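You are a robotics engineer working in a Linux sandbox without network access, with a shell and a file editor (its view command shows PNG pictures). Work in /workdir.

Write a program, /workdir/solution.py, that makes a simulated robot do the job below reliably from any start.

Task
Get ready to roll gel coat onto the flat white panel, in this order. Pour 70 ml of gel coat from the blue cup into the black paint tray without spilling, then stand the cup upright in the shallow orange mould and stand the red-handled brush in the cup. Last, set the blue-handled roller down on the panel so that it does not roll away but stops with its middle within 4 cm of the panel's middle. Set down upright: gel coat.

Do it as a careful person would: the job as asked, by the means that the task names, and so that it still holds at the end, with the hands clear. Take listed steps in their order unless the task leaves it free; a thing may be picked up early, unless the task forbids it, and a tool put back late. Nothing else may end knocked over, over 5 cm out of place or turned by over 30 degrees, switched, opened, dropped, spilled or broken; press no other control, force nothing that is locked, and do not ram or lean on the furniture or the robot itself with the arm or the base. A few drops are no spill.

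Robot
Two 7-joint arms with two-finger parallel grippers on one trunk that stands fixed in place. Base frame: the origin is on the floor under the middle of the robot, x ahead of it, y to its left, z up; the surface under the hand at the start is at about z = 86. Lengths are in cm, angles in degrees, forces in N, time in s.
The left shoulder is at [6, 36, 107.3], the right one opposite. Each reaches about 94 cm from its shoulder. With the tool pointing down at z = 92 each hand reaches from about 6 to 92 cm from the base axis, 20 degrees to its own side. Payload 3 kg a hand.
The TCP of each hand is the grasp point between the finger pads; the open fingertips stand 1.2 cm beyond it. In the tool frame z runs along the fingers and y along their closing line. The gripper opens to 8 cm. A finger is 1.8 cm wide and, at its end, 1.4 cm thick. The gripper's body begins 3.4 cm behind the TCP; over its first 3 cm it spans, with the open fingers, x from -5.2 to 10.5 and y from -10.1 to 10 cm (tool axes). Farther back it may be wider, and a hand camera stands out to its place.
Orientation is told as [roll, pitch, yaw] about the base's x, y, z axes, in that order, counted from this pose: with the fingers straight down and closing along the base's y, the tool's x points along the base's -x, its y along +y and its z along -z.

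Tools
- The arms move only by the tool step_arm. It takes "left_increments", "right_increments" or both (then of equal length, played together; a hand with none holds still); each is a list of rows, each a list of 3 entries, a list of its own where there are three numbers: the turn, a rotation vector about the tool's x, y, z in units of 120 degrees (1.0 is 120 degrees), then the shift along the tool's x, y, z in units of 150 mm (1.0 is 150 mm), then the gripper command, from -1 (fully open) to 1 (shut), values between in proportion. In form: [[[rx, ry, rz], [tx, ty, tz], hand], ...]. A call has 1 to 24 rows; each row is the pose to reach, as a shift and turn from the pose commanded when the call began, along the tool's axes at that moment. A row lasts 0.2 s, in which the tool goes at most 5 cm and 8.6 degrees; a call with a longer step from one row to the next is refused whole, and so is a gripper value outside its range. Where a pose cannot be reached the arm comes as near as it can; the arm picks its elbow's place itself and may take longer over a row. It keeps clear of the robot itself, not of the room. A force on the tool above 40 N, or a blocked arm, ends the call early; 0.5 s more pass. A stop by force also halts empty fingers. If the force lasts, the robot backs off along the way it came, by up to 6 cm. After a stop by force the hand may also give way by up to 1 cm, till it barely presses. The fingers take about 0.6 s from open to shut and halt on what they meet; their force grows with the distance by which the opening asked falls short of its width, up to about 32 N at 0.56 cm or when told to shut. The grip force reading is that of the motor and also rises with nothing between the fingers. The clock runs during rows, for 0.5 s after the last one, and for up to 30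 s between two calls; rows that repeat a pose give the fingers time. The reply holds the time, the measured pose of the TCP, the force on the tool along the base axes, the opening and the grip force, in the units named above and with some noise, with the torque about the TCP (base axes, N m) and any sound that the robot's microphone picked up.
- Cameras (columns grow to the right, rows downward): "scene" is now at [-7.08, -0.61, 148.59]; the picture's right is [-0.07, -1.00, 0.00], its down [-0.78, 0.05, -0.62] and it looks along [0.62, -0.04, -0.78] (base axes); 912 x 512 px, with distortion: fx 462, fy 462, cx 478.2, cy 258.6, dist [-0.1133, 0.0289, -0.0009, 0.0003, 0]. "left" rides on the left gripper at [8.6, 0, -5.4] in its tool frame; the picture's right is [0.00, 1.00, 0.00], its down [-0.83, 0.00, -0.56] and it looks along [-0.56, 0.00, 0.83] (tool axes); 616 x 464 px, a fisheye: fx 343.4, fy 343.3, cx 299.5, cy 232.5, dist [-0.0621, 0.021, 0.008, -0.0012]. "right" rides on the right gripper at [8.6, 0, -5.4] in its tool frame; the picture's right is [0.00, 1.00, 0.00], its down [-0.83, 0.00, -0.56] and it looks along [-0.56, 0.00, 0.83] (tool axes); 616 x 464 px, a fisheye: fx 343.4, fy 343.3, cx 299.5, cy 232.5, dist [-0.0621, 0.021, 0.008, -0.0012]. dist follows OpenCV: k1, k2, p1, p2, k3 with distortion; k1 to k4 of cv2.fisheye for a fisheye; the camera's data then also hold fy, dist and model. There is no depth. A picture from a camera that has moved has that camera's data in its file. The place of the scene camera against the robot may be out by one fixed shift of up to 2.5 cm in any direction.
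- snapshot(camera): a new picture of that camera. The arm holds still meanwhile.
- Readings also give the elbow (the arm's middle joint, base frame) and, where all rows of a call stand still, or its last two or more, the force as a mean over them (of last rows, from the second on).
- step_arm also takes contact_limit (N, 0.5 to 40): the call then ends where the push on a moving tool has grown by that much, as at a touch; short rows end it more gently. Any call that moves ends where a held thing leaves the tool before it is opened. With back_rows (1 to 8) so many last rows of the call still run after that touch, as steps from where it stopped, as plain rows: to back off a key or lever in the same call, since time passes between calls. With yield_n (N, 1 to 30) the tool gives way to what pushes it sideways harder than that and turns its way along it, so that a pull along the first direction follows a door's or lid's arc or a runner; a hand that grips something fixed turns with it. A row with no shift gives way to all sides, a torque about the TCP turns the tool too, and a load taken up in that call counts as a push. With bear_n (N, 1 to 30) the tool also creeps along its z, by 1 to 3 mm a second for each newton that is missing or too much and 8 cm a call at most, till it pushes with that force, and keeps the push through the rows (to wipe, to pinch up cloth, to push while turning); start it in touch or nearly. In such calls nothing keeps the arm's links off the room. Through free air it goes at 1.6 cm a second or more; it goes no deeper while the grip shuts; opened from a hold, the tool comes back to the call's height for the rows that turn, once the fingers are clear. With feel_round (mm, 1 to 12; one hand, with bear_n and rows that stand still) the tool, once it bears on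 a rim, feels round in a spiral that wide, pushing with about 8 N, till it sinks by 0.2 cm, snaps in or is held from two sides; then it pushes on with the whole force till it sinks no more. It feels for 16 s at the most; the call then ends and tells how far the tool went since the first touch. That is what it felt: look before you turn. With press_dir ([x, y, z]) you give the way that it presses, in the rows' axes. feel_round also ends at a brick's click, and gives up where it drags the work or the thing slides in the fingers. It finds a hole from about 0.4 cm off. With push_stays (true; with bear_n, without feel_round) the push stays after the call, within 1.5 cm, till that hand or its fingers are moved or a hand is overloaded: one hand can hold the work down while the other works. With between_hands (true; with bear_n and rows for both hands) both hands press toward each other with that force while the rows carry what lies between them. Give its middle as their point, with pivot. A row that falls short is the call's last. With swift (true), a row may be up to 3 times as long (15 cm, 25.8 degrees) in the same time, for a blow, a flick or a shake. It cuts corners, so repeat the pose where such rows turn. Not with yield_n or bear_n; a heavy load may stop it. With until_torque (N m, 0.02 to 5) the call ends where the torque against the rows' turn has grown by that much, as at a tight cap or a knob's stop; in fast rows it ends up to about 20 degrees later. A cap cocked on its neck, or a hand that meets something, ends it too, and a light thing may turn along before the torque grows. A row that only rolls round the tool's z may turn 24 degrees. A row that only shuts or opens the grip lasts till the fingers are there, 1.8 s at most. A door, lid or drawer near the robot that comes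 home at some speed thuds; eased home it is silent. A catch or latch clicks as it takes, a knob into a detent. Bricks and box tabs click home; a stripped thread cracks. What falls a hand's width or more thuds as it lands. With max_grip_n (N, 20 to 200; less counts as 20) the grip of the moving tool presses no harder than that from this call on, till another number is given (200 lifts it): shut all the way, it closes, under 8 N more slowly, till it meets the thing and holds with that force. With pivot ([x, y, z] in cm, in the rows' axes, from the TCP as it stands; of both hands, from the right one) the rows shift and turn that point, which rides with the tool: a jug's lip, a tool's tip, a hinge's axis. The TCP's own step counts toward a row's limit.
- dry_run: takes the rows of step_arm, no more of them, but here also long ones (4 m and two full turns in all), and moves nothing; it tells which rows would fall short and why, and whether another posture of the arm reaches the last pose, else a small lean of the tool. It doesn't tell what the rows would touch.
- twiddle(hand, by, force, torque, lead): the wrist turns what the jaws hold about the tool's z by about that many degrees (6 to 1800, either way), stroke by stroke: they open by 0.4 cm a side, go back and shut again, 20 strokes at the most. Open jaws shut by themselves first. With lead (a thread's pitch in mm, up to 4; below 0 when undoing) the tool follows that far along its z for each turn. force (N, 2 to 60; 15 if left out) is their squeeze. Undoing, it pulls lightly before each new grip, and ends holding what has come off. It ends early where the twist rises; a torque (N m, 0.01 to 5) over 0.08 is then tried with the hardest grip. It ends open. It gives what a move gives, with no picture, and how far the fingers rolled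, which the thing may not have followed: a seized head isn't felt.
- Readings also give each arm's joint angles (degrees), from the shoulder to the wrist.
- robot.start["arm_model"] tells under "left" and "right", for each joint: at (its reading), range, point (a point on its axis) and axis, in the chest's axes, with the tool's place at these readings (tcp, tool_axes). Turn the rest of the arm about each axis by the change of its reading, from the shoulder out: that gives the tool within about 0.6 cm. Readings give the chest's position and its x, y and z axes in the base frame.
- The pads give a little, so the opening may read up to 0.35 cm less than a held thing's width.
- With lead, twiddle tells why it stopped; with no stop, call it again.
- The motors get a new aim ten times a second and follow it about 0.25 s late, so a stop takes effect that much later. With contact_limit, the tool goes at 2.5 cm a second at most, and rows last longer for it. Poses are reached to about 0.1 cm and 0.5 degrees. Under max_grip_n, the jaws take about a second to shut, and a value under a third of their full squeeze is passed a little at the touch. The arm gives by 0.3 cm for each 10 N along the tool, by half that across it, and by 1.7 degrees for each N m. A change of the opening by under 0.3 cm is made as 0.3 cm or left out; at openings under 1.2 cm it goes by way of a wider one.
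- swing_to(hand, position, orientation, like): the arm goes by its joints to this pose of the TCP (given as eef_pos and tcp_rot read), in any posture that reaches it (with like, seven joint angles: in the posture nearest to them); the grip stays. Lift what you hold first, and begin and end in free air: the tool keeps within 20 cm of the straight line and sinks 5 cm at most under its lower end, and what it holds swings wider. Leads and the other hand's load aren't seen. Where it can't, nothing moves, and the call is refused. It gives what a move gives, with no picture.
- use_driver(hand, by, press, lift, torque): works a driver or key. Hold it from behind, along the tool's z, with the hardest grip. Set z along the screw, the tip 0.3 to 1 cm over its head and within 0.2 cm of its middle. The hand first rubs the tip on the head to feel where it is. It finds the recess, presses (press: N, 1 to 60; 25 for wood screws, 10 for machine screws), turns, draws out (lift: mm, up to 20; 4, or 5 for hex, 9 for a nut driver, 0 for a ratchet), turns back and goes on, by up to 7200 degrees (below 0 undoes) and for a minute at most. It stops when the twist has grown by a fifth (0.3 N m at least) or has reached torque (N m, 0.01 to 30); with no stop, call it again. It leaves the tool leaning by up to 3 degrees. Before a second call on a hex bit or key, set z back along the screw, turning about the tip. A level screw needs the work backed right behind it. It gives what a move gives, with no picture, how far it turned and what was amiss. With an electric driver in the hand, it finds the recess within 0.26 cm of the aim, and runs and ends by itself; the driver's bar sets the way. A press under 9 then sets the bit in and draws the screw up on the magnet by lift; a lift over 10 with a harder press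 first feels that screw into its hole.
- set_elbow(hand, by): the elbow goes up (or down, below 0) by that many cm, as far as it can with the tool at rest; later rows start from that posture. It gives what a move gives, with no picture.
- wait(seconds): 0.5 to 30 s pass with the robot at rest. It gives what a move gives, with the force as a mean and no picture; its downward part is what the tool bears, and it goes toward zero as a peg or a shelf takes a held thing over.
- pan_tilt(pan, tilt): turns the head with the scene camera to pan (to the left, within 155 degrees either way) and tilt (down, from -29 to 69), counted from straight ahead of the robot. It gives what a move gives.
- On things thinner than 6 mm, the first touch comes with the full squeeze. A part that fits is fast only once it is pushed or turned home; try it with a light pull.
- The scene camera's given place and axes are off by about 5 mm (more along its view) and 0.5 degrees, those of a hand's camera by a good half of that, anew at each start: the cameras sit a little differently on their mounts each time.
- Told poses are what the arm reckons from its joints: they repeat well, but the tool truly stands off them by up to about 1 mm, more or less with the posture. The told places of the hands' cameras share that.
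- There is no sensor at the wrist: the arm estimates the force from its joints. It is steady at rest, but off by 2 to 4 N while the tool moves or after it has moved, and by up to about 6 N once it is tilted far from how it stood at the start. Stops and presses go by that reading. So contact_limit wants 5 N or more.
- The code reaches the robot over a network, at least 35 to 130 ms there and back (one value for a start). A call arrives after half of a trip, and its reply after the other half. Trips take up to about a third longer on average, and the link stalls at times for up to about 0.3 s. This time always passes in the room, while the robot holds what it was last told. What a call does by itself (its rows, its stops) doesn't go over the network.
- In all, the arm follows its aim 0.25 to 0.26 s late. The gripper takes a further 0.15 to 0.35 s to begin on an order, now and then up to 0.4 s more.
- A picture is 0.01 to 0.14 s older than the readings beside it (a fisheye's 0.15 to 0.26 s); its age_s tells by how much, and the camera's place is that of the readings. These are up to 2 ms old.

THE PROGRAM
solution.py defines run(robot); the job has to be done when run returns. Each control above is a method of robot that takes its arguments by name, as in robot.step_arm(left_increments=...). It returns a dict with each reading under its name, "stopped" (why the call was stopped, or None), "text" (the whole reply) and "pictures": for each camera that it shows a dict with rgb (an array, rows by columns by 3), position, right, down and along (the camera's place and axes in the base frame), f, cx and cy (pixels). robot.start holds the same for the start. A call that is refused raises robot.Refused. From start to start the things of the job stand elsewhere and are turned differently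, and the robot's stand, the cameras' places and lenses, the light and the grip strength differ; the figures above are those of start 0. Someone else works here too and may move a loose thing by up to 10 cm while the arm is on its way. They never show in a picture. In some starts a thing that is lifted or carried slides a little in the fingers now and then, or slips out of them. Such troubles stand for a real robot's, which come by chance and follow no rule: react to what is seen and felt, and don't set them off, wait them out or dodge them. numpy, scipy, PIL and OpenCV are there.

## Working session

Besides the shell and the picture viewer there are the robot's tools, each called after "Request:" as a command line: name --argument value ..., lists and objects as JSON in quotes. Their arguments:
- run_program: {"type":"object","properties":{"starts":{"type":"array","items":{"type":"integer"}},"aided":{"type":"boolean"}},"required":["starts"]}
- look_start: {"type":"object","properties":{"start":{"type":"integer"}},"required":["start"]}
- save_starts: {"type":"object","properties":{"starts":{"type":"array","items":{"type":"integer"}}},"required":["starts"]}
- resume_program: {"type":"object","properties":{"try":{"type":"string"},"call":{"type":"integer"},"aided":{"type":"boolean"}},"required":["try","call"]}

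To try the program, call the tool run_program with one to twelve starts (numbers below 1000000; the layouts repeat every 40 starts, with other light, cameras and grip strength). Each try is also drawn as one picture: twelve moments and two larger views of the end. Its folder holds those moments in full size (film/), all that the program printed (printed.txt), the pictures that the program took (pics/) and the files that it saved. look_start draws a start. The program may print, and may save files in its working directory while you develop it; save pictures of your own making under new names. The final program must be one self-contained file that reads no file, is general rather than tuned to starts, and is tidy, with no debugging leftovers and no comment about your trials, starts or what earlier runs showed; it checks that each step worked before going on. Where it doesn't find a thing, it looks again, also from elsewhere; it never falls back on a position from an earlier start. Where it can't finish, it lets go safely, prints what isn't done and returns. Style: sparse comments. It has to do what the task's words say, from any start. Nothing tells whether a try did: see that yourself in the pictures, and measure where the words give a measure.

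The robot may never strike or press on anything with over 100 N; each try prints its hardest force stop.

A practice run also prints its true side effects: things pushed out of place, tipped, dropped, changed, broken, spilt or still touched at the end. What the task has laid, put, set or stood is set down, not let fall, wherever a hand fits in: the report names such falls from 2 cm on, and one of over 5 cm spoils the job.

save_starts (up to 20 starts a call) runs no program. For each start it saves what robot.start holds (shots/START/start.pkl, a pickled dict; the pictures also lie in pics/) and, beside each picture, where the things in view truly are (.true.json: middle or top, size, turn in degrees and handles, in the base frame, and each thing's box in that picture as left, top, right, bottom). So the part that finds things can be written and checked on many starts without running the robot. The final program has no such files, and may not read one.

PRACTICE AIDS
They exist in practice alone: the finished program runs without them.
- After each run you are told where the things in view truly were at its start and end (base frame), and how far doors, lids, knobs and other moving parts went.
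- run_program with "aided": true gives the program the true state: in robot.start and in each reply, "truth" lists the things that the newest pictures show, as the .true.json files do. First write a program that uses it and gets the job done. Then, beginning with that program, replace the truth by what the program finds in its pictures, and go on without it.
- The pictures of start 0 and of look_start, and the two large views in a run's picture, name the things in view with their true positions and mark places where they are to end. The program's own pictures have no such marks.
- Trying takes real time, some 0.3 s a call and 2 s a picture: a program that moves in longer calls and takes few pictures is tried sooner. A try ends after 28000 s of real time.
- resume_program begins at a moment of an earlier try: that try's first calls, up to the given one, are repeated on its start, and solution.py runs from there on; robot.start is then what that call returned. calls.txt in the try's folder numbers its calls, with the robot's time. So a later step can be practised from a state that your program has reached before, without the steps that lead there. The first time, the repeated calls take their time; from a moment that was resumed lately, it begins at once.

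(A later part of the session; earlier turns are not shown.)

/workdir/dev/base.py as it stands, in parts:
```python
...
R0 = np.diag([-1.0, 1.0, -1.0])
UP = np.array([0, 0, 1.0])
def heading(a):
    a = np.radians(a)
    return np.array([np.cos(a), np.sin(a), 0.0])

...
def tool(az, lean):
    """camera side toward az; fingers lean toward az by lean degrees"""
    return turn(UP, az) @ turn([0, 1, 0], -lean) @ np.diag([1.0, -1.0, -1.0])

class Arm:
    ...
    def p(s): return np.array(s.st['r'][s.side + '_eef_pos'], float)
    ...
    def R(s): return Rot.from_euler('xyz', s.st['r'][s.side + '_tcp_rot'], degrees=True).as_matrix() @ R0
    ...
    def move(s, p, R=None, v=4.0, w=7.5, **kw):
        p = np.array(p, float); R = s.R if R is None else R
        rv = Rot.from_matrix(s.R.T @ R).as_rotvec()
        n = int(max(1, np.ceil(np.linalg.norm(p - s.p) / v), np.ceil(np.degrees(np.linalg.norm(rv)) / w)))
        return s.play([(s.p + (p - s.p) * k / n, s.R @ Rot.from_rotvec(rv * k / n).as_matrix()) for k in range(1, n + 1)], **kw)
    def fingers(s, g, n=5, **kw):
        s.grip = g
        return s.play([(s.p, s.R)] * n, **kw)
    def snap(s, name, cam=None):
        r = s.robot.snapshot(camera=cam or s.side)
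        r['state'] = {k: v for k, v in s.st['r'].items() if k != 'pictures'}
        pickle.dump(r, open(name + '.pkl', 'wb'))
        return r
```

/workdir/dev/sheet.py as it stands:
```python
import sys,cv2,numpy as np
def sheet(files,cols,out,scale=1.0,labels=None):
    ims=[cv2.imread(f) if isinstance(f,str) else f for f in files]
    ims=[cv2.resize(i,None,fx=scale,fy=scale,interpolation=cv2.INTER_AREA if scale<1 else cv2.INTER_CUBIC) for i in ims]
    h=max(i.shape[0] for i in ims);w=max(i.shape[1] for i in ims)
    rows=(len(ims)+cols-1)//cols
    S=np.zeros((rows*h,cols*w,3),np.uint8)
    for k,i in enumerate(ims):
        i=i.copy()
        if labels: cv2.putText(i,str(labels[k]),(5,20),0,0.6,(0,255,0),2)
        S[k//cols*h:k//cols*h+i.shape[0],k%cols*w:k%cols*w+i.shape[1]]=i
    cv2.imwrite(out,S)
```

View /workdir/dev/a.png

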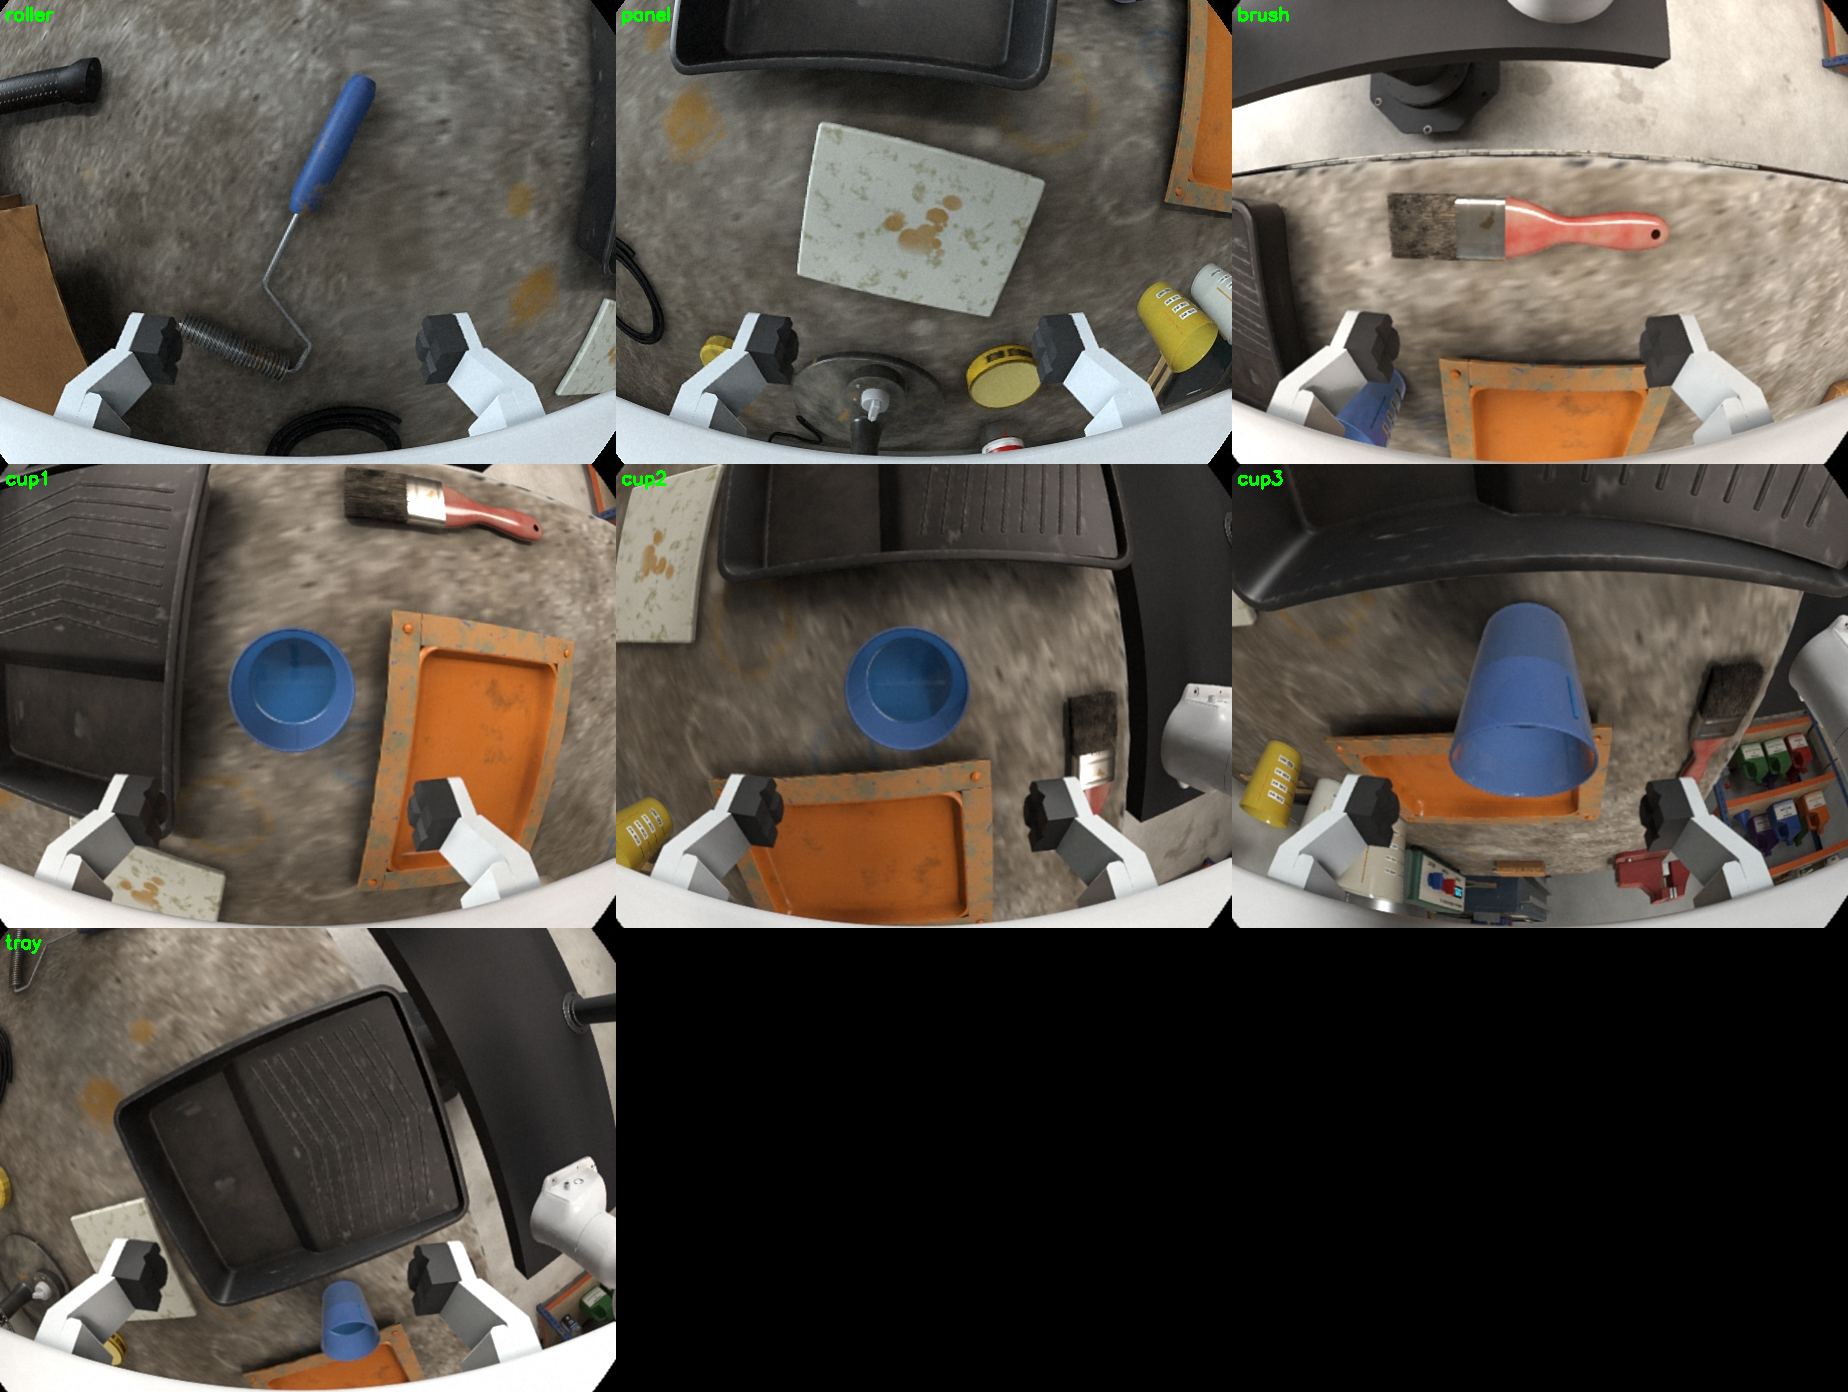

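```bash
cd /workdir; cat > dev/cam.py <<'E'
import cv2, numpy as np, pickle, json
class Cam:
    def __init__(s, pic):
        s.rgb = np.ascontiguousarray(pic['rgb'])
        s.p = np.array(pic['position'], float)
        u, _, vt = np.linalg.svd(np.array([pic['right'], pic['down'], pic['along']], float).T)
        s.R = u @ vt
        s.f = np.array([pic['f'], pic.get('fy', pic['f'])]); s.c = np.array([pic['cx'], pic['cy']])
        s.k = np.array(pic['dist'], float); s.fish = pic['model'] == 'fisheye'
    def project(s, P):
        q = (np.asarray(P, float) - s.p) @ s.R
        k = s.k
        if s.fish:
            r = np.hypot(q[..., 0], q[..., 1]) + 1e-9
            t = np.arctan2(r, q[..., 2]); t2 = t * t
            uv = q[..., :2] * (t * (1 + t2 * (k[0] + t2 * (k[1] + t2 * (k[2] + t2 * k[3])))) / r)[..., None]
        else:
            x, y = q[..., 0] / q[..., 2], q[..., 1] / q[..., 2]; r2 = x * x + y * y
            g = 1 + r2 * (k[0] + r2 * (k[1] + r2 * k[4]))
            uv = np.stack([x * g + 2 * k[2] * x * y + k[3] * (r2 + 2 * x * x), y * g + k[2] * (r2 + 2 * y * y) + 2 * k[3] * x * y], -1)
        return uv * s.f + s.c
    def rays(s, uv):
        uv = np.asarray(uv, float); K = np.array([[s.f[0], 0, s.c[0]], [0, s.f[1], s.c[1]], [0, 0, 1]])
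        n = (cv2.fisheye.undistortPoints if s.fish else cv2.undistortPoints)(uv.reshape(-1, 1, 2), K, s.k).reshape(uv.shape)
        d = np.concatenate([n, np.ones(n.shape[:-1] + (1,))], -1) @ s.R.T
        return d / np.linalg.norm(d, axis=-1, keepdims=True)
    def on_plane(s, uv, z):
        d = s.rays(uv)
        return s.p + d * ((z - s.p[2]) / d[..., 2])[..., None]
    def sample(s, P, img=None):
        uv = s.project(P).astype(np.float32)
        return cv2.remap(s.rgb if img is None else img, uv[..., 0], uv[..., 1], cv2.INTER_CUBIC)
def load(f):
    return Cam(list(pickle.load(open(f, 'rb'))['pictures'].values())[0])
def loadpng(f):
    d = json.load(open(f[:-4] + '.json')); d['rgb'] = cv2.imread(f)[:, :, ::-1]
    return Cam(d)
def ortho(cam, c, yaw, z, hx, hy, res, grid=True):
    a = np.radians(yaw); ex = np.array([np.cos(a), np.sin(a), 0]); ey = np.array([-np.sin(a), np.cos(a), 0])
    u, v = np.meshgrid(np.arange(-hx, hx, res), np.arange(hy, -hy, -res))
    im = cam.sample(np.array([c[0], c[1], z]) + u[..., None] * ex + v[..., None] * ey)[:, :, ::-1].copy()
    if grid:
        for x in range(-int(hx), int(hx) + 1):
            for y in range(-int(hy), int(hy) + 1):
                cv2.circle(im, (int(round((x + hx) / res)), int(round((hy - y) / res))), 2 if x % 5 == 0 and y % 5 == 0 else 1, (0, 255, 0) if x % 5 == 0 and y % 5 == 0 else (0, 255, 255), -1)
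    return im
E
python3 -c "
import sys; sys.path.insert(0,'dev')
from sheet import *; from cam import *
D='runs/003_start0/'
a=ortho(load(D+'roller.pkl'),[57.5,-49.1],-26,87.2,15,8,0.033)
b=ortho(load(D+'brush.pkl'),[34,32.5],-91,86.85,15,8,0.033)
c=ortho(load(D+'tray.pkl'),[45.7,-4.9],173,92.5,20,17,0.05)
d=ortho(load(D+'tray.pkl'),[45.7,-4.9],173,86.3,20,17,0.05)
sheet([a,b,c,d],2,'dev/a.png')
"
```

```text
(no output)
```

View /workdir/dev/a.png

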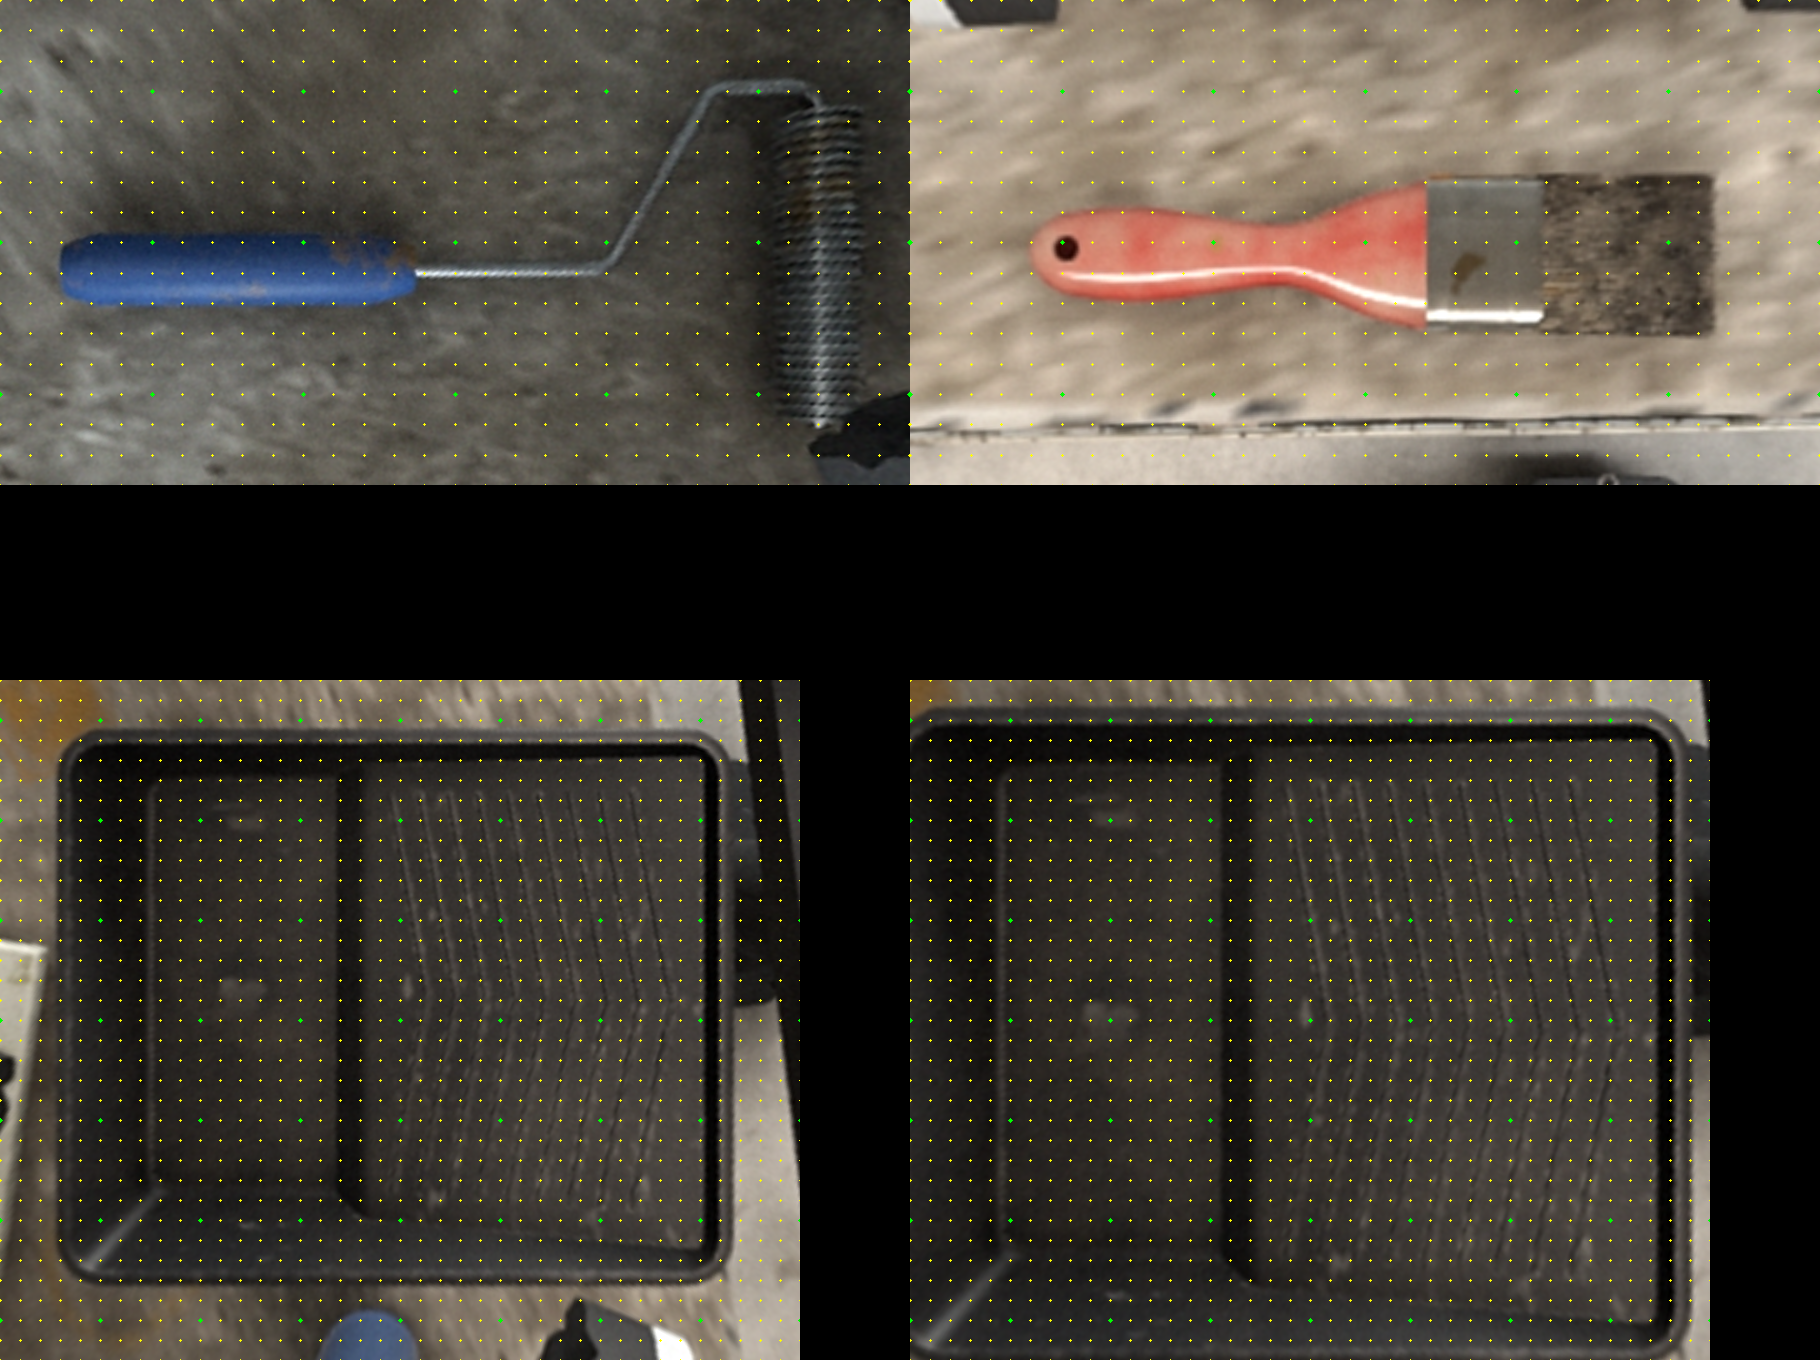

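```bash
cd /workdir; cat > dev/calib.py <<'E'
import sys,time; sys.path.insert(0,'dev')
from cam import *
from scipy.optimize import least_squares
from scipy.spatial.transform import Rotation as Rot
import copy
BENCH=86.0
def mounted(cam,e):
    c=copy.copy(cam); c.p=cam.p+cam.R@e[:3]; c.R=cam.R@Rot.from_rotvec(e[3:6],degrees=True).as_matrix(); return c
def matches(a,b,centre,half=30,res=0.1,win=16,reach=14):
    g=np.arange(-half,half,res); X,Y=np.meshgrid(g+centre[0],g+centre[1]); P=np.stack([X,Y,np.full_like(X,BENCH)],-1)
    ims=[];ok=np.ones(X.shape,np.uint8)
    for c in (a,b):
        uv=c.project(P); ok&=(uv[...,0]>30)&(uv[...,0]<586)&(uv[...,1]>10)&(uv[...,1]<400)&((uv[...,1]<295)|(abs(uv[...,0]-300)<100))
        im=np.log(c.sample(P).astype(np.float32).mean(-1)+8)
        ims.append(cv2.GaussianBlur(im,(0,0),1.2)-cv2.GaussianBlur(im,(0,0),6))
    m=win+reach
    ok=cv2.erode(ok,np.ones((2*win+1,)*2,np.uint8))
    A,B=[],[]
    for i in range(m,len(g)-m,15):
        for j in range(m,len(g)-m,15):
            if not ok[i,j]: continue
            t=ims[0][i-win:i+win+1,j-win:j+win+1]
            s=cv2.matchTemplate(ims[1][i-m:i+m+1,j-m:j+m+1],t,cv2.TM_CCOEFF_NORMED)
            v,u=np.unravel_index(s.argmax(),s.shape)
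            if s[v,u]<0.8 or min(u,v)==0 or max(u,v)==2*reach: continue
            H=np.array([[s[v,u+1]+s[v,u-1]-2*s[v,u],(s[v+1,u+1]+s[v-1,u-1]-s[v+1,u-1]-s[v-1,u+1])/4],[0,s[v+1,u]+s[v-1,u]-2*s[v,u]]]);H[1,0]=H[0,1]
            if np.linalg.eigvalsh(H).max()>-0.015: continue
            d=np.array([u,v])-reach-np.linalg.solve(H,[(s[v,u+1]-s[v,u-1])/2,(s[v+1,u]-s[v-1,u])/2])
            A.append(P[i,j]);B.append(P[i,j]+[d[0]*res,d[1]*res,0])
    return a.project(np.array(A).reshape(-1,3)),b.project(np.array(B).reshape(-1,3))
def calibrate(cams,centre,freez=False):
    M=[(a,b)+matches(a,b,centre) for i,a in enumerate(cams) for b in cams[i+1:]]
    M=[m for m in M if len(m[2])]
    print([len(m[2]) for m in M])
    def res(e):
        z=BENCH+(e[6] if freez else 0)
        return np.concatenate([(mounted(a,e).on_plane(u,z)-mounted(b,e).on_plane(v,z))[:,:2].ravel() for a,b,u,v in M]+[e*0.03])
    e=np.zeros(7)
    for sc in (0.3,0.1,0.03):
        r=least_squares(res,e,loss='cauchy',f_scale=sc); e=r.x
    print(np.round(e,3),'med',np.median(abs(r.fun)), np.round(np.sqrt(np.diag(np.linalg.inv(r.jac.T@r.jac)))*0.03,3))
    return e
if __name__=='__main__':
    D='runs/003_start0/'
    C={n:load(D+n+'.pkl') for n in ['brush','cup1','cup2','cup3','tray']}
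    for s in (['brush','cup1','cup2','cup3','tray'],['cup1','cup2'],['brush','cup1','cup2'],['cup1','cup2','tray']):
        t=time.time();calibrate([C[n] for n in s],[48,20]);print(time.time()-t)
    calibrate(list(C.values()),[48,20],True)
E
python3 dev/calib.py
```

```text
[67, 29, 28, 202, 94, 22, 92, 9, 39]
[ 0.44   0.481 -0.044  0.211  0.118 -0.002  0.   ] med 0.050982146870534706 [0.012 0.009 0.006 0.015 0.019 0.012 1.   ]
3.7400424480438232
[202]
[ 0.174 -1.795 27.665 -7.602 -3.23   0.214  0.   ] med 0.019877945917059492 [0.028 0.022 0.306 0.969 0.998 1.01  1.   ]
0.5172648429870605
[67, 29, 202]
[ 0.523  0.361 -0.105  0.043  0.026  0.009  0.   ] med 0.019157137298144278 [0.013 0.018 0.008 0.032 0.021 0.012 1.   ]
1.04734206199646
[202, 22, 9]
[ 0.548  0.302  0.062 -0.05  -0.028 -0.009  0.   ] med 0.025912123160878764 [0.029 0.026 0.04  0.042 0.05  0.042 1.   ]
1.254127025604248
[67, 29, 28, 202, 94, 22, 92, 9, 39]
[ 0.472  0.343  0.108  0.072  0.102  0.017 -0.186] med 0.028538573376597043 [0.01  0.009 0.007 0.014 0.016 0.01  0.006]
```

```bash
cd /workdir; cat > dev/e2.py <<'E'
def run(robot):
    st = {'r': robot.start}
    L, Rr = Arm(robot, 'left', st), Arm(robot, 'right', st)
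    T = {t['name']: t for t in robot.start['truth']}
    c = np.array(T['gel coat cup']['centre']); tr = np.array(T['paint tray']['centre'])
    well = tr - 9.7 * heading(T['paint tray']['yaw'])
    def show(tag):
        r = st['r']
        print(tag, r['clock'], r['left_eef_pos'], r['left_tcp_rot'], r['left_contact_force'], r['left_moment'], r['left_gripper_width'], r['left_gripper_force'], r['left_joint angles'], [(t['centre'], t['tilt']) for t in r['truth'] if t['name'] == 'gel coat cup'], [k for k in r if 'sound' in k or 'hear' in k])
    def view(A, name, target, az, lean, dist):
        R = tool(az, lean)
        al = R @ np.array([-0.562, 0, 0.827])
        A.move(target - al * dist - R @ np.array([8.6, 0, -5.4]), R)
        return A.snap(name)
    view(Rr, 'r0', np.array([well[0], well[1], 96]), -140, -15, 32)
    view(L, 'c0', c, 180, 25, 30)
    view(L, 'c1', c, -140, 0, 22)
    view(L, 'c2', c, -90, 35, 25)
    az = -90
    R = tool(az, 35)
    rim = np.array([c[0], c[1], 96.0])
    g = rim - 1.4 * UP - 0.17 * heading(az)
    L.move(g - 5 * heading(az) + 4 * UP, R); L.snap('pre0')
    L.move(g - 5 * heading(az), R); L.snap('pre1')
    L.move(g, R, v=1.0); show('at'); L.snap('at')
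    L.fingers(1.0, 7, max_grip_n=20); show('grip'); L.snap('grip')
    L.move(g + 12 * UP, R, v=1.5); show('lift'); L.snap('lift'); L.snap('s_lift', 'scene')
    lip_t = R.T @ (rim + 3.6 * heading(az) - g)
    def at(tilt, z):
        Rt = tool(az, 35 - tilt)
        return np.array([well[0], well[1] + 2, z]) - Rt @ lip_t, Rt
    L.move(*at(0, 106), v=1.5); show('over'); L.snap('over')
    for t in (30, 45, 50, 55, 60, 63, 66):
        L.move(*at(t, 106 - 8 * min(1, t / 55)), v=1.0, w=2.0); show(t)
        L.snap(f't{t}a'); Rr.snap(f'r{t}a')
        st['r'] = robot.wait(seconds=3); show(t)
        L.snap(f't{t}b')
    L.snap('s_pour', 'scene')
    L.move(*at(30, 102), v=1.0, w=3.0); L.move(*at(0, 106), v=1.0, w=3.0); show('back'); L.snap('back'); Rr.snap('rback')
    L.move(g + 12 * UP, R, v=1.5)
    L.move(g + 1 * UP, R, v=1.5); L.move(g, R, v=0.3); show('down')
    L.fingers(-1.0); L.move(g - 5 * heading(az), R, v=1); L.move(L.p + 10 * UP); L.snap('end')
E
cat dev/base.py dev/e2.py > solution.py
```

```text
(no output)
```

Request:
run_program --starts '[0]' --aided true

```text
start 0: the program ran to its end; ended at 80 s after 68 calls; force stops 0; side effects: none; picture: runs/004_start0/film.png
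truly, at the start (base frame, cm): gel coat cup middle [50.6, 17.1, 91.0], turned 160.0 degrees; paint tray middle [45.7, -4.9, 89.2], turned 173.0 degrees; mould top [59.4, 35.1, 86.6], turned 177.0 degrees; laminating brush middle [34.0, 32.5, 86.8], turned -91.0 degrees; resin roller middle [57.5, -49.1, 87.2], turned -26.0 degrees; fibreglass panel middle [76.3, -1.8, 86.6], turned 165.0 degrees; hatch mould middle [59.4, 35.1, 87.3], turned 177.0 degrees; fume fan vanes middle [98.4, -7.1, 112.5], turned to 0.0 degrees (shut 0.0, open 180.0); mixing cup middle [84.5, 39.0, 91.0], turned -90.0 degrees; resin jug middle [83.3, 53.0, 93.2], turned 100.0 degrees; mixing cup middle [86.5, 29.0, 91.0], turned -90.0 degrees
truly, at the end (base frame, cm): gel coat cup middle [50.5, 17.0, 91.0], turned 161.0 degrees; paint tray middle [45.7, -4.9, 89.2], turned 173.0 degrees; mould top [59.4, 35.1, 86.6], turned 177.0 degrees; laminating brush middle [34.0, 32.5, 86.8], turned -91.0 degrees; resin roller middle [57.5, -49.1, 87.2], turned -26.0 degrees; fibreglass panel middle [76.3, -1.8, 86.6], turned 165.0 degrees; hatch mould middle [59.4, 35.1, 87.3], turned 177.0 degrees; mixing cup middle [86.5, 29.0, 91.0], turned -90.0 degrees; mixing cup middle [84.5, 39.0, 91.0], turned -90.0 degrees
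truly, parts that move: fume fan vanes turns from 0 (shut) to 180 (open) degrees: 0 at the start, 0 to 0 on the way, 0 at the end; fume fan speed dial turns from 0 (shut) to 120 (open) degrees: 0 at the start, 0 to 0 on the way, 0 at the end
02, 0.22, 0.05] 7.2 18.8 [54.4, 13.0, -20.4, 110.5, 10.2, 55.0, 118.6] [([55.5, 1.5, 99.1], 30)] []
45 32.2 [55.26, -0.38, 101.27] [-0.2, -8.6, 89.9] [2.0, -0.3, -1.6] [-0.04, 0.14, 0.02] 7.2 19.3 [81.6, 24.3, -49.0, 103.6, 12.0, 65.3, 118.8] [([55.3, 2.0, 98.6], 43)] []
45 36.1 [55.27, -0.36, 101.27] [-0.2, -8.6, 89.9] [2.0, -0.4, -1.6] [-0.02, 0.15, 0.02] 7.2 18.6 [81.5, 24.2, -49.0, 103.7, 12.0, 65.2, 118.8] [([55.3, 2.0, 98.6], 43)] []
50 37.4 [55.28, -0.36, 101.27] [-0.2, -8.6, 89.9] [2.0, -0.5, -1.6] [-0.03, 0.15, 0.03] 7.2 18.9 [81.5, 24.2, -49.0, 103.7, 12.0, 65.2, 118.8] [([55.3, 2.0, 98.6], 43)] []
50 41.4 [55.27, -0.36, 101.27] [-0.2, -8.6, 89.9] [1.9, -0.5, -1.5] [-0.01, 0.14, 0.02] 7.2 18.8 [81.5, 24.2, -49.0, 103.7, 12.0, 65.2, 118.8] [([55.3, 2.0, 98.6], 43)] []
55 42.5 [55.28, -0.36, 101.27] [-0.2, -8.6, 89.9] [2.0, -0.5, -1.5] [-0.02, 0.14, 0.02] 7.2 19.0 [81.5, 24.2, -49.0, 103.7, 12.0, 65.2, 118.8] [([55.3, 2.0, 98.6], 43)] []
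55 46.5 [55.28, -0.36, 101.27] [-0.2, -8.6, 89.9] [1.9, -0.4, -1.5] [-0.04, 0.13, 0.0] 7.2 19.0 [81.5, 24.2, -49.0, 103.7, 12.0, 65.2, 118.8] [([55.3, 2.0, 98.6], 43)] []
60 47.7 [55.28, -0.36, 101.27] [-0.2, -8.6, 89.9] [2.1, -0.4, -1.5] [-0.02, 0.15, 0.01] 7.2 18.8 [81.5, 24.2, -49.0, 103.7, 12.0, 65.2, 118.8] [([55.3, 2.0, 98.6], 43)] []
60 51.8 [55.27, -0.36, 101.27] [-0.2, -8.6, 89.9] [1.9, -0.4, -1.6] [-0.03, 0.14, 0.02] 7.2 19.2 [81.5, 24.2, -49.0, 103.7, 12.0, 65.2, 118.8] [([55.3, 2.0, 98.6], 43)] []
63 53.0 [55.28, -0.36, 101.27] [-0.2, -8.6, 89.9] [2.1, -0.4, -1.6] [-0.03, 0.15, 0.02] 7.2 18.8 [81.5, 24.2, -49.0, 103.7, 12.0, 65.2, 118.8] [([55.3, 2.0, 98.6], 43)] []
63 56.9 [55.27, -0.36, 101.27] [-0.2, -8.6, 89.9] [2.0, -0.4, -1.7] [-0.02, 0.15, 0.01] 7.2 18.7 [81.5, 24.2, -49.0, 103.7, 12.0, 65.2, 118.8] [([55.3, 2.0, 98.6], 43)] []
66 58.1 [55.28, -0.36, 101.27] [-0.2, -8.6, 89.9] [2.0, -0.3, -1.5] [-0.03, 0.15, 0.01] 7.2 19.4 [81.5, 24.2, -49.0, 103.7, 12.0, 65.2, 118.8] [([55.3, 2.0, 98.6], 43)] []
66 62.1 [55.28, -0.36, 101.27] [-0.2, -8.6, 89.9] [2.1, -0.4, -1.6] [-0.02, 0.15, 0.02] 7.2 19.2 [81.5, 24.2, -49.0, 103.7, 12.0, 65.2, 118.8] [([55.3, 2.0, 98.6], 43)] []
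back 66.9 [55.36, -0.36, 104.56] [0.1, 35.1, 90.1] [2.0, 0.2, -2.1] [0.14, 0.1, -0.03] 7.2 18.7 [70.4, 8.4, -40.9, 119.6, 51.9, 47.1, 86.3] [([55.4, -0.6, 101.0], 1)] []
down 74.3 [50.52, 17.26, 94.6] [0.2, 35.1, 90.1] [-0.3, 0.0, 1.2] [0.1, 0.02, 0.23] 7.2 18.7 [67.2, -1.0, -51.6, 142.4, 54.3, 42.0, 62.6] [([50.5, 17.1, 91.0], 1)] []
```

```bash
cd /workdir; head -7 runs/004_start0/printed.txt; python3 -c "
import sys,pickle; sys.path.insert(0,'dev')
from sheet import *
N=['pre1','at','lift','t30a','t45b','r45a']
ims=[list(pickle.load(open(f'runs/004_start0/{n}.pkl','rb'))['pictures'].values())[0]['rgb'][:,:,::-1].copy() for n in N]
sheet(ims,3,'dev/a.png',1.0,N)
"
```

```text
at 12.8 [50.63, 17.22, 94.62] [0.1, 34.8, 90.1] [1.8, 2.3, 0.4] [-0.1, 0.12, -0.05] 8.01 0.1 [9.2, -0.5, 6.4, 142.2, 54.8, 42.3, 62.5] [([50.6, 17.1, 91.0], 0)] []
grip 15.6 [50.63, 17.2, 94.59] [0.0, 34.8, 90.1] [1.6, 1.8, 0.5] [-0.04, 0.11, -0.05] 7.2 19.0 [9.2, -0.5, 6.4, 142.2, 55.0, 42.3, 62.4] [([50.6, 17.1, 91.0], 0)] []
lift 18.2 [50.67, 17.36, 106.61] [0.0, 35.2, 90.1] [1.4, 1.0, -1.5] [0.09, 0.03, -0.15] 7.2 19.3 [7.3, -13.2, 5.4, 138.1, 44.7, 55.6, 76.5] [([50.7, 17.2, 103.0], 0)] []
over 21.8 [55.15, -0.34, 104.62] [0.0, 35.3, 90.1] [1.3, 1.5, -1.4] [0.04, 0.14, 0.02] 7.2 18.4 [16.2, 6.1, 15.5, 121.0, 44.1, 42.2, 90.7] [([55.2, -0.5, 101.0], 0)] []
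30 25.8 [55.44, -0.13, 102.26] [0.0, 4.6, 89.7] [1.7, 0.5, -1.6] [0.01, 0.16, 0.07] 7.2 19.2 [54.6, 13.0, -20.5, 110.5, 10.2, 55.1, 118.7] [([55.5, 1.6, 99.1], 30)] []
30 29.8 [55.45, -0.13, 102.25] [0.0, 4.7, 89.7] [1.9, 0.0, -1.8] [0.02, 0.22, 0.05] 7.2 18.8 [54.4, 13.0, -20.4, 110.5, 10.2, 55.0, 118.6] [([55.5, 1.5, 99.1], 30)] []
45 32.2 [55.26, -0.38, 101.27] [-0.2, -8.6, 89.9] [2.0, -0.3, -1.6] [-0.04, 0.14, 0.02] 7.2 19.3 [81.6, 24.3, -49.0, 103.6, 12.0, 65.3, 118.8] [([55.3, 2.0, 98.6], 43)] []
```

View /workdir/dev/a.png

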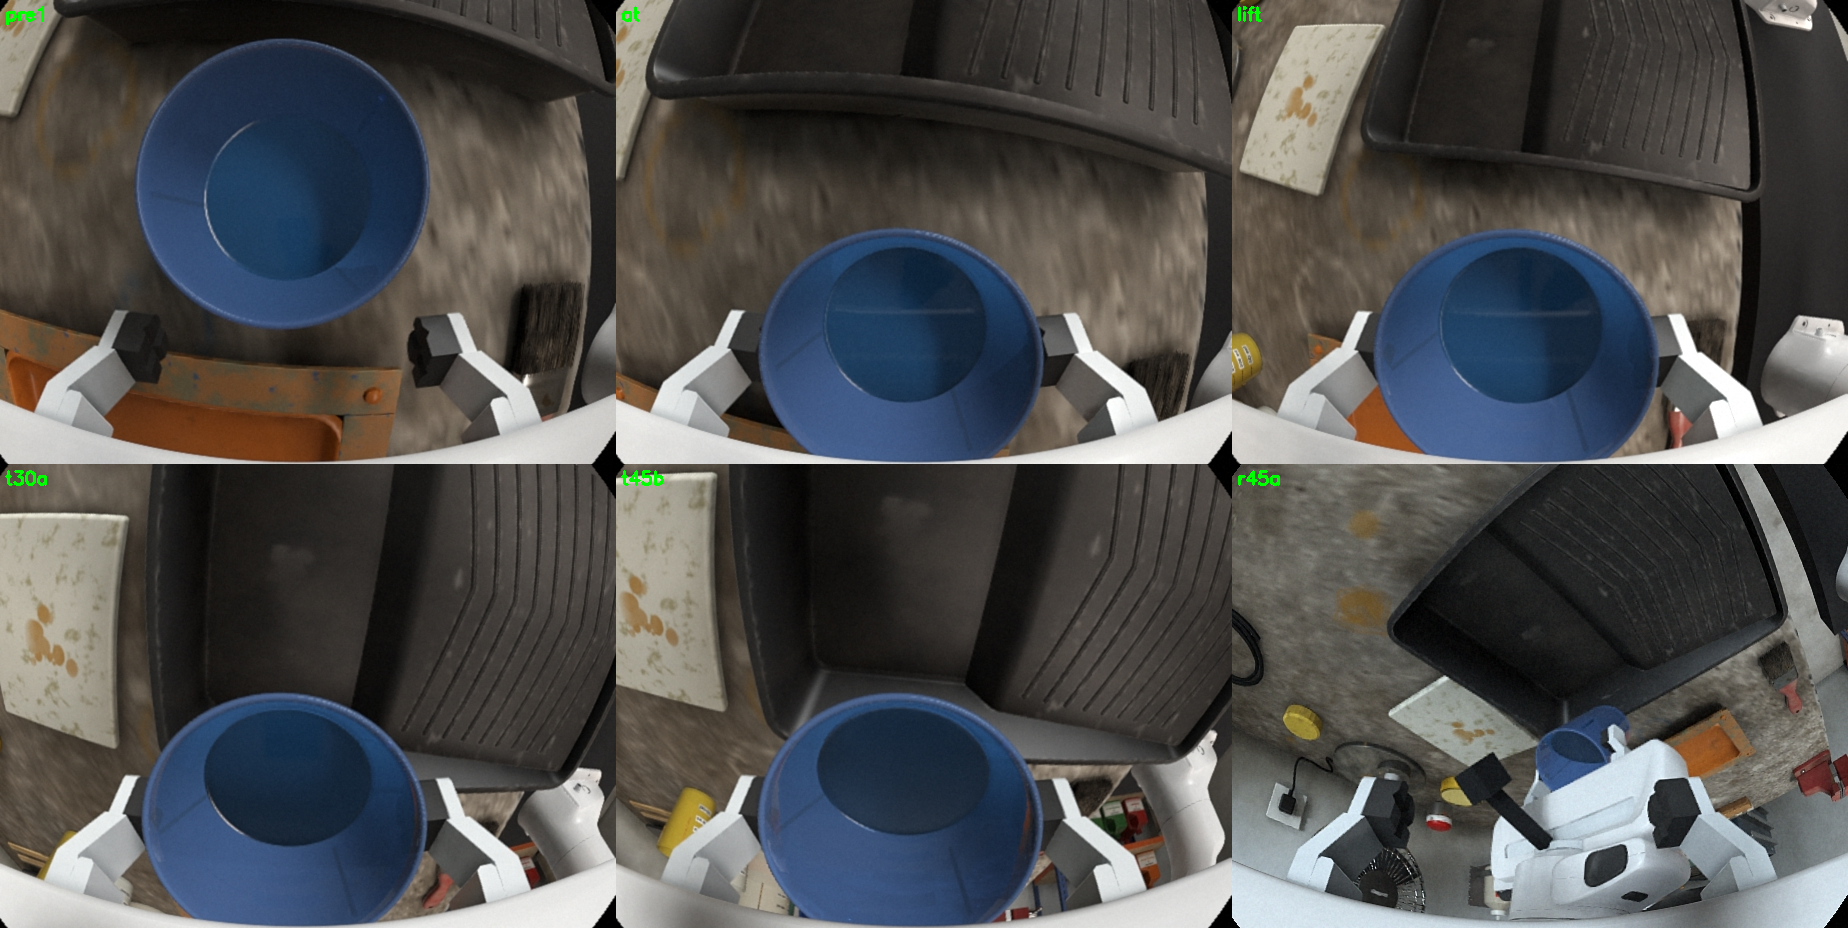

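```bash
cd /workdir; python3 -c "
import sys,pickle; sys.path.insert(0,'dev')
from sheet import *; from cam import *
D='runs/004_start0/'
def z(n,x0,y0,w,h,s):
    im=load(D+n+'.pkl').rgb[y0:y0+h,x0:x0+w,::-1].astype(float)
    return cv2.resize(np.clip(im*1.8,0,255).astype(np.uint8),None,fx=s,fy=s,interpolation=cv2.INTER_CUBIC)
sheet([z('pre1',125,25,320,320,2.8),z('lift',125,144,320,320,2.8)],2,'dev/a.png')
"
```

```text
(no output)
```

View /workdir/dev/a.png

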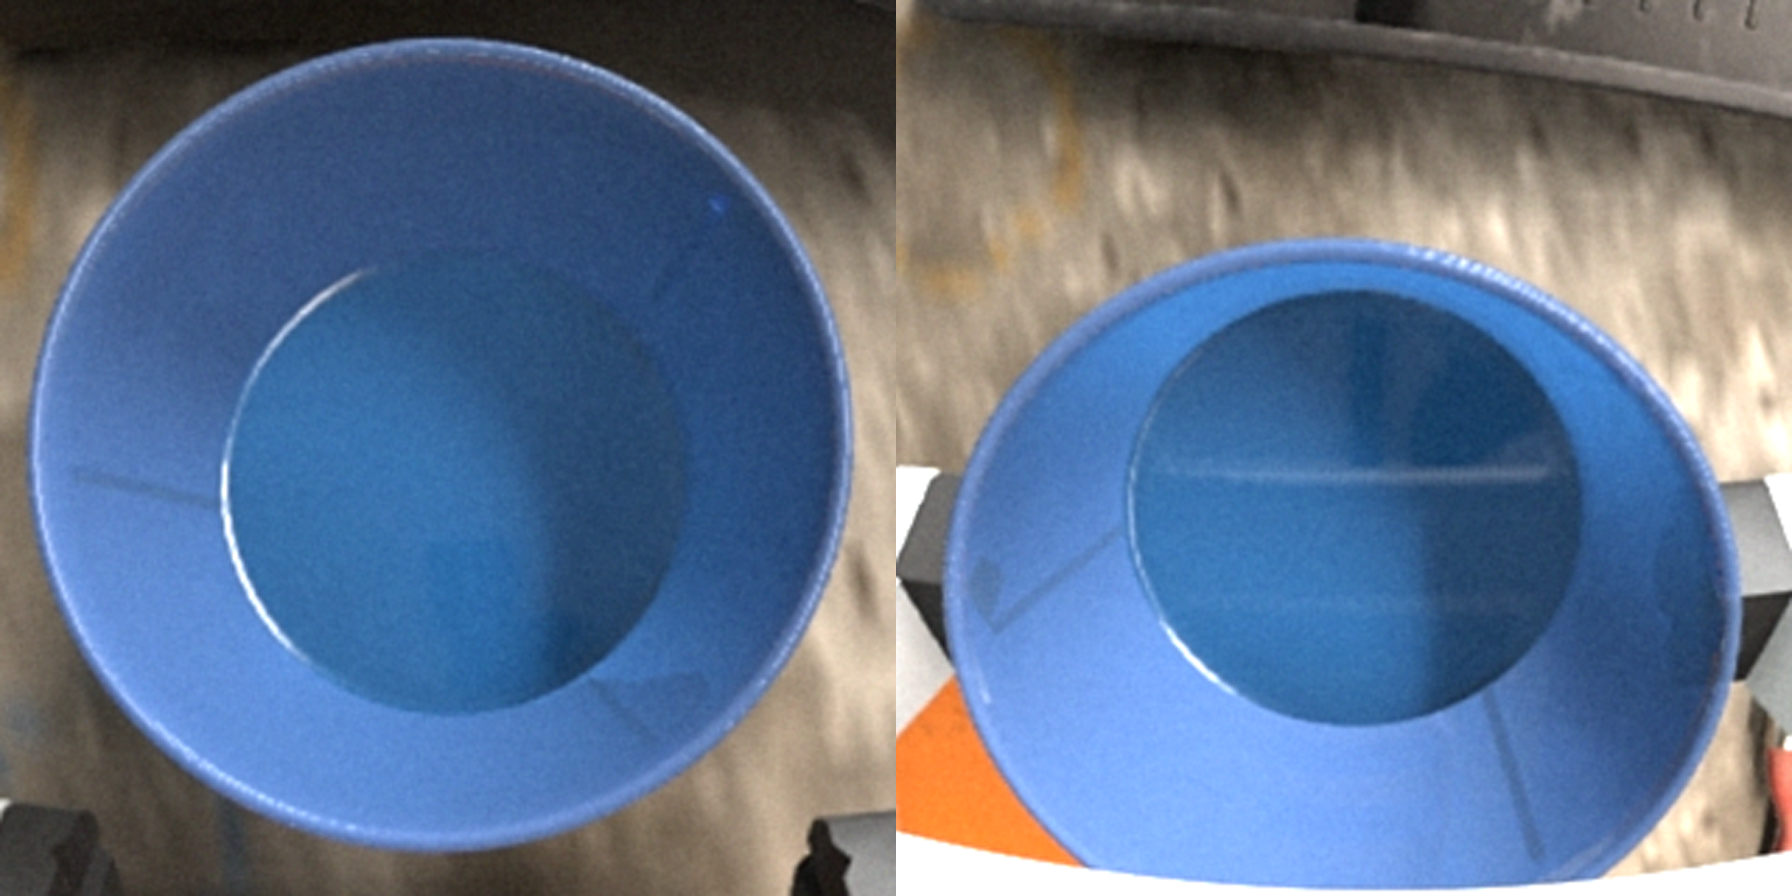

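```bash
cd /workdir; cat > dev/kin.py <<'E'
import numpy as np
from scipy.spatial.transform import Rotation as Rot
class Chain:
    def __init__(s, start, side):
        m = start['arm_model'][side]
        C = np.array(start['chest axes'], float).T; o = np.array(start['chest position'], float)
        s.q0 = np.array(m['at'], float); s.lo, s.hi = np.array(m['range'], float).T
        s.pts = np.array(m['point']) @ C.T + o; s.axes = np.array(m['axis']) @ C.T
        s.axes /= np.linalg.norm(s.axes, axis=1)[:, None]
        s.tcp = C @ m['tcp'] + o; s.tool = C @ np.array(m['tool_axes']).T
    def fk(s, q):
        turns = Rot.from_rotvec(s.axes * np.radians(q - s.q0)[:, None]).as_matrix()
        R, t = np.eye(3), np.zeros(3); pts = np.zeros((7, 3)); axes = np.zeros((7, 3))
        for i in range(7):
            pts[i] = R @ s.pts[i] + t; axes[i] = R @ s.axes[i]
            R = R @ turns[i]; t = pts[i] - R @ s.pts[i]
        return R @ s.tcp + t, R @ s.tool, pts, axes
E
python3 -c "
import sys,pickle,glob; sys.path.insert(0,'dev')
from kin import *; from base import R0
st=pickle.load(open('shots/0/start.pkl','rb'))
for side,ns in (('left',['c0','c1','c2','at','over','t30a','t45a','back']),('right',['r0'])):
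  ch=Chain(st,side)
  for n in ns:
    s=pickle.load(open(f'runs/004_start0/{n}.pkl','rb'))['state']
    p,R,pts,ax=ch.fk(np.array(s[side+'_joint angles']))
    print(n,np.round(p-s[side+'_eef_pos'],2),np.round(Rot.from_matrix(R@R0.T).as_euler('xyz',degrees=True)-s[side+'_tcp_rot'],1),np.round(pts[3],1),s[side+'_elbow'],s[side+'_joint angles'])
"
python3 - <<'E'
s=open('/workdir/dev/e2.py').read()
s=s.replace("view(Rr, 'r0', np.array([well[0], well[1], 96]), -140, -15, 32)","view(Rr, 'r0', np.array([well[0], well[1], 94]), -95, -25, 30)")
s=s.replace("view(L, 'c1', c, -140, 0, 22)","view(L, 'c1', c, 70, -15, 18); view(L, 'c1b', c, 70, 10, 18)").replace("view(L, 'c2', c, -90, 35, 25)","view(L, 'c2', c, 140, 35, 25)").replace("az = -90","az = 140")
s=s.replace("np.array([well[0], well[1] + 2, z])","np.array([well[0], well[1], z])")
s=s.replace("(30, 45, 50, 55, 60, 63, 66)","(30, 45, 50, 55, 60, 63, 66, 69, 72)").replace("106 - 8 * min(1, t / 55)","106 - 7 * min(1, t / 55)")
s=s.replace("L.snap(f't{t}b')","L.snap(f't{t}b'); Rr.snap(f'r{t}b'); st['r'] = robot.wait(seconds=6); L.snap(f't{t}c')")
s=s.replace("L.snap('end')","L.snap('end'); view(L, 'e1', c, 70, 10, 18); view(L, 'e2', c, 70, -15, 18); view(L, 'e3', c, 140, 35, 18)")
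s=s.replace("show(t)\n        L.snap(f't{t}a')","pass\n        L.snap(f't{t}a')")
open('/workdir/dev/e3.py','w').write(s)
E
cat dev/base.py dev/e3.py > solution.py
```

```text
c0 [ 0.03 -0.03  0.02] [-0.1  0.   0.1] [ 15.6  32.9 138.4] [15.6, 32.89, 138.39] [8.9, 3.4, 10.7, 104.6, 7.3, 95.8, 19.1]
c1 [-0.02 -0.08  0.04] [-0.  0. -0.] [  6.8  33.5 139.9] [6.8, 33.51, 139.89] [10.0, -11.9, 16.6, 136.7, 4.6, 54.3, 64.0]
c2 [ 0.03 -0.02  0.03] [-0.  0. -0.] [  6.3  35.5 140. ] [6.29, 35.59, 140.01] [4.4, -14.0, 2.9, 138.2, 42.1, 59.3, 73.9]
at [ 0.05 -0.    0.02] [-0.1 -0.  -0.1] [ 13.7  33.8 139. ] [13.69, 33.79, 138.99] [9.2, -0.5, 6.4, 142.2, 54.8, 42.3, 62.5]
over [ 0.02 -0.08 -0.01] [-0.  -0.1 -0.1] [ 16.2  30.7 137.9] [16.2, 30.81, 137.89] [16.2, 6.1, 15.5, 121.0, 44.1, 42.2, 90.7]
t30a [-0.01 -0.07  0.05] [ 0.  0. -0.] [ 16.9  25.7 136.4] [16.9, 25.7, 136.31] [54.6, 13.0, -20.5, 110.5, 10.2, 55.1, 118.7]
t45a [-0.01 -0.08  0.  ] [ 0.1 -0.  -0. ] [ 14.8  19.2 133.9] [14.8, 19.2, 133.9] [81.6, 24.3, -49.0, 103.6, 12.0, 65.3, 118.8]
back [ 0.05 -0.02  0.04] [ 0.   0.1 -0. ] [ 14.7  27.6 137.7] [14.71, 27.59, 137.59] [70.4, 8.4, -40.9, 119.6, 51.9, 47.1, 86.3]
r0 [ 0.02 -0.05  0.02] [-0.   0.1  0. ] [ -2.3 -39.5 138.7] [-2.4, -39.49, 138.71] [24.7, -30.7, 2.2, 143.2, 5.9, 52.9, -16.1]
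```

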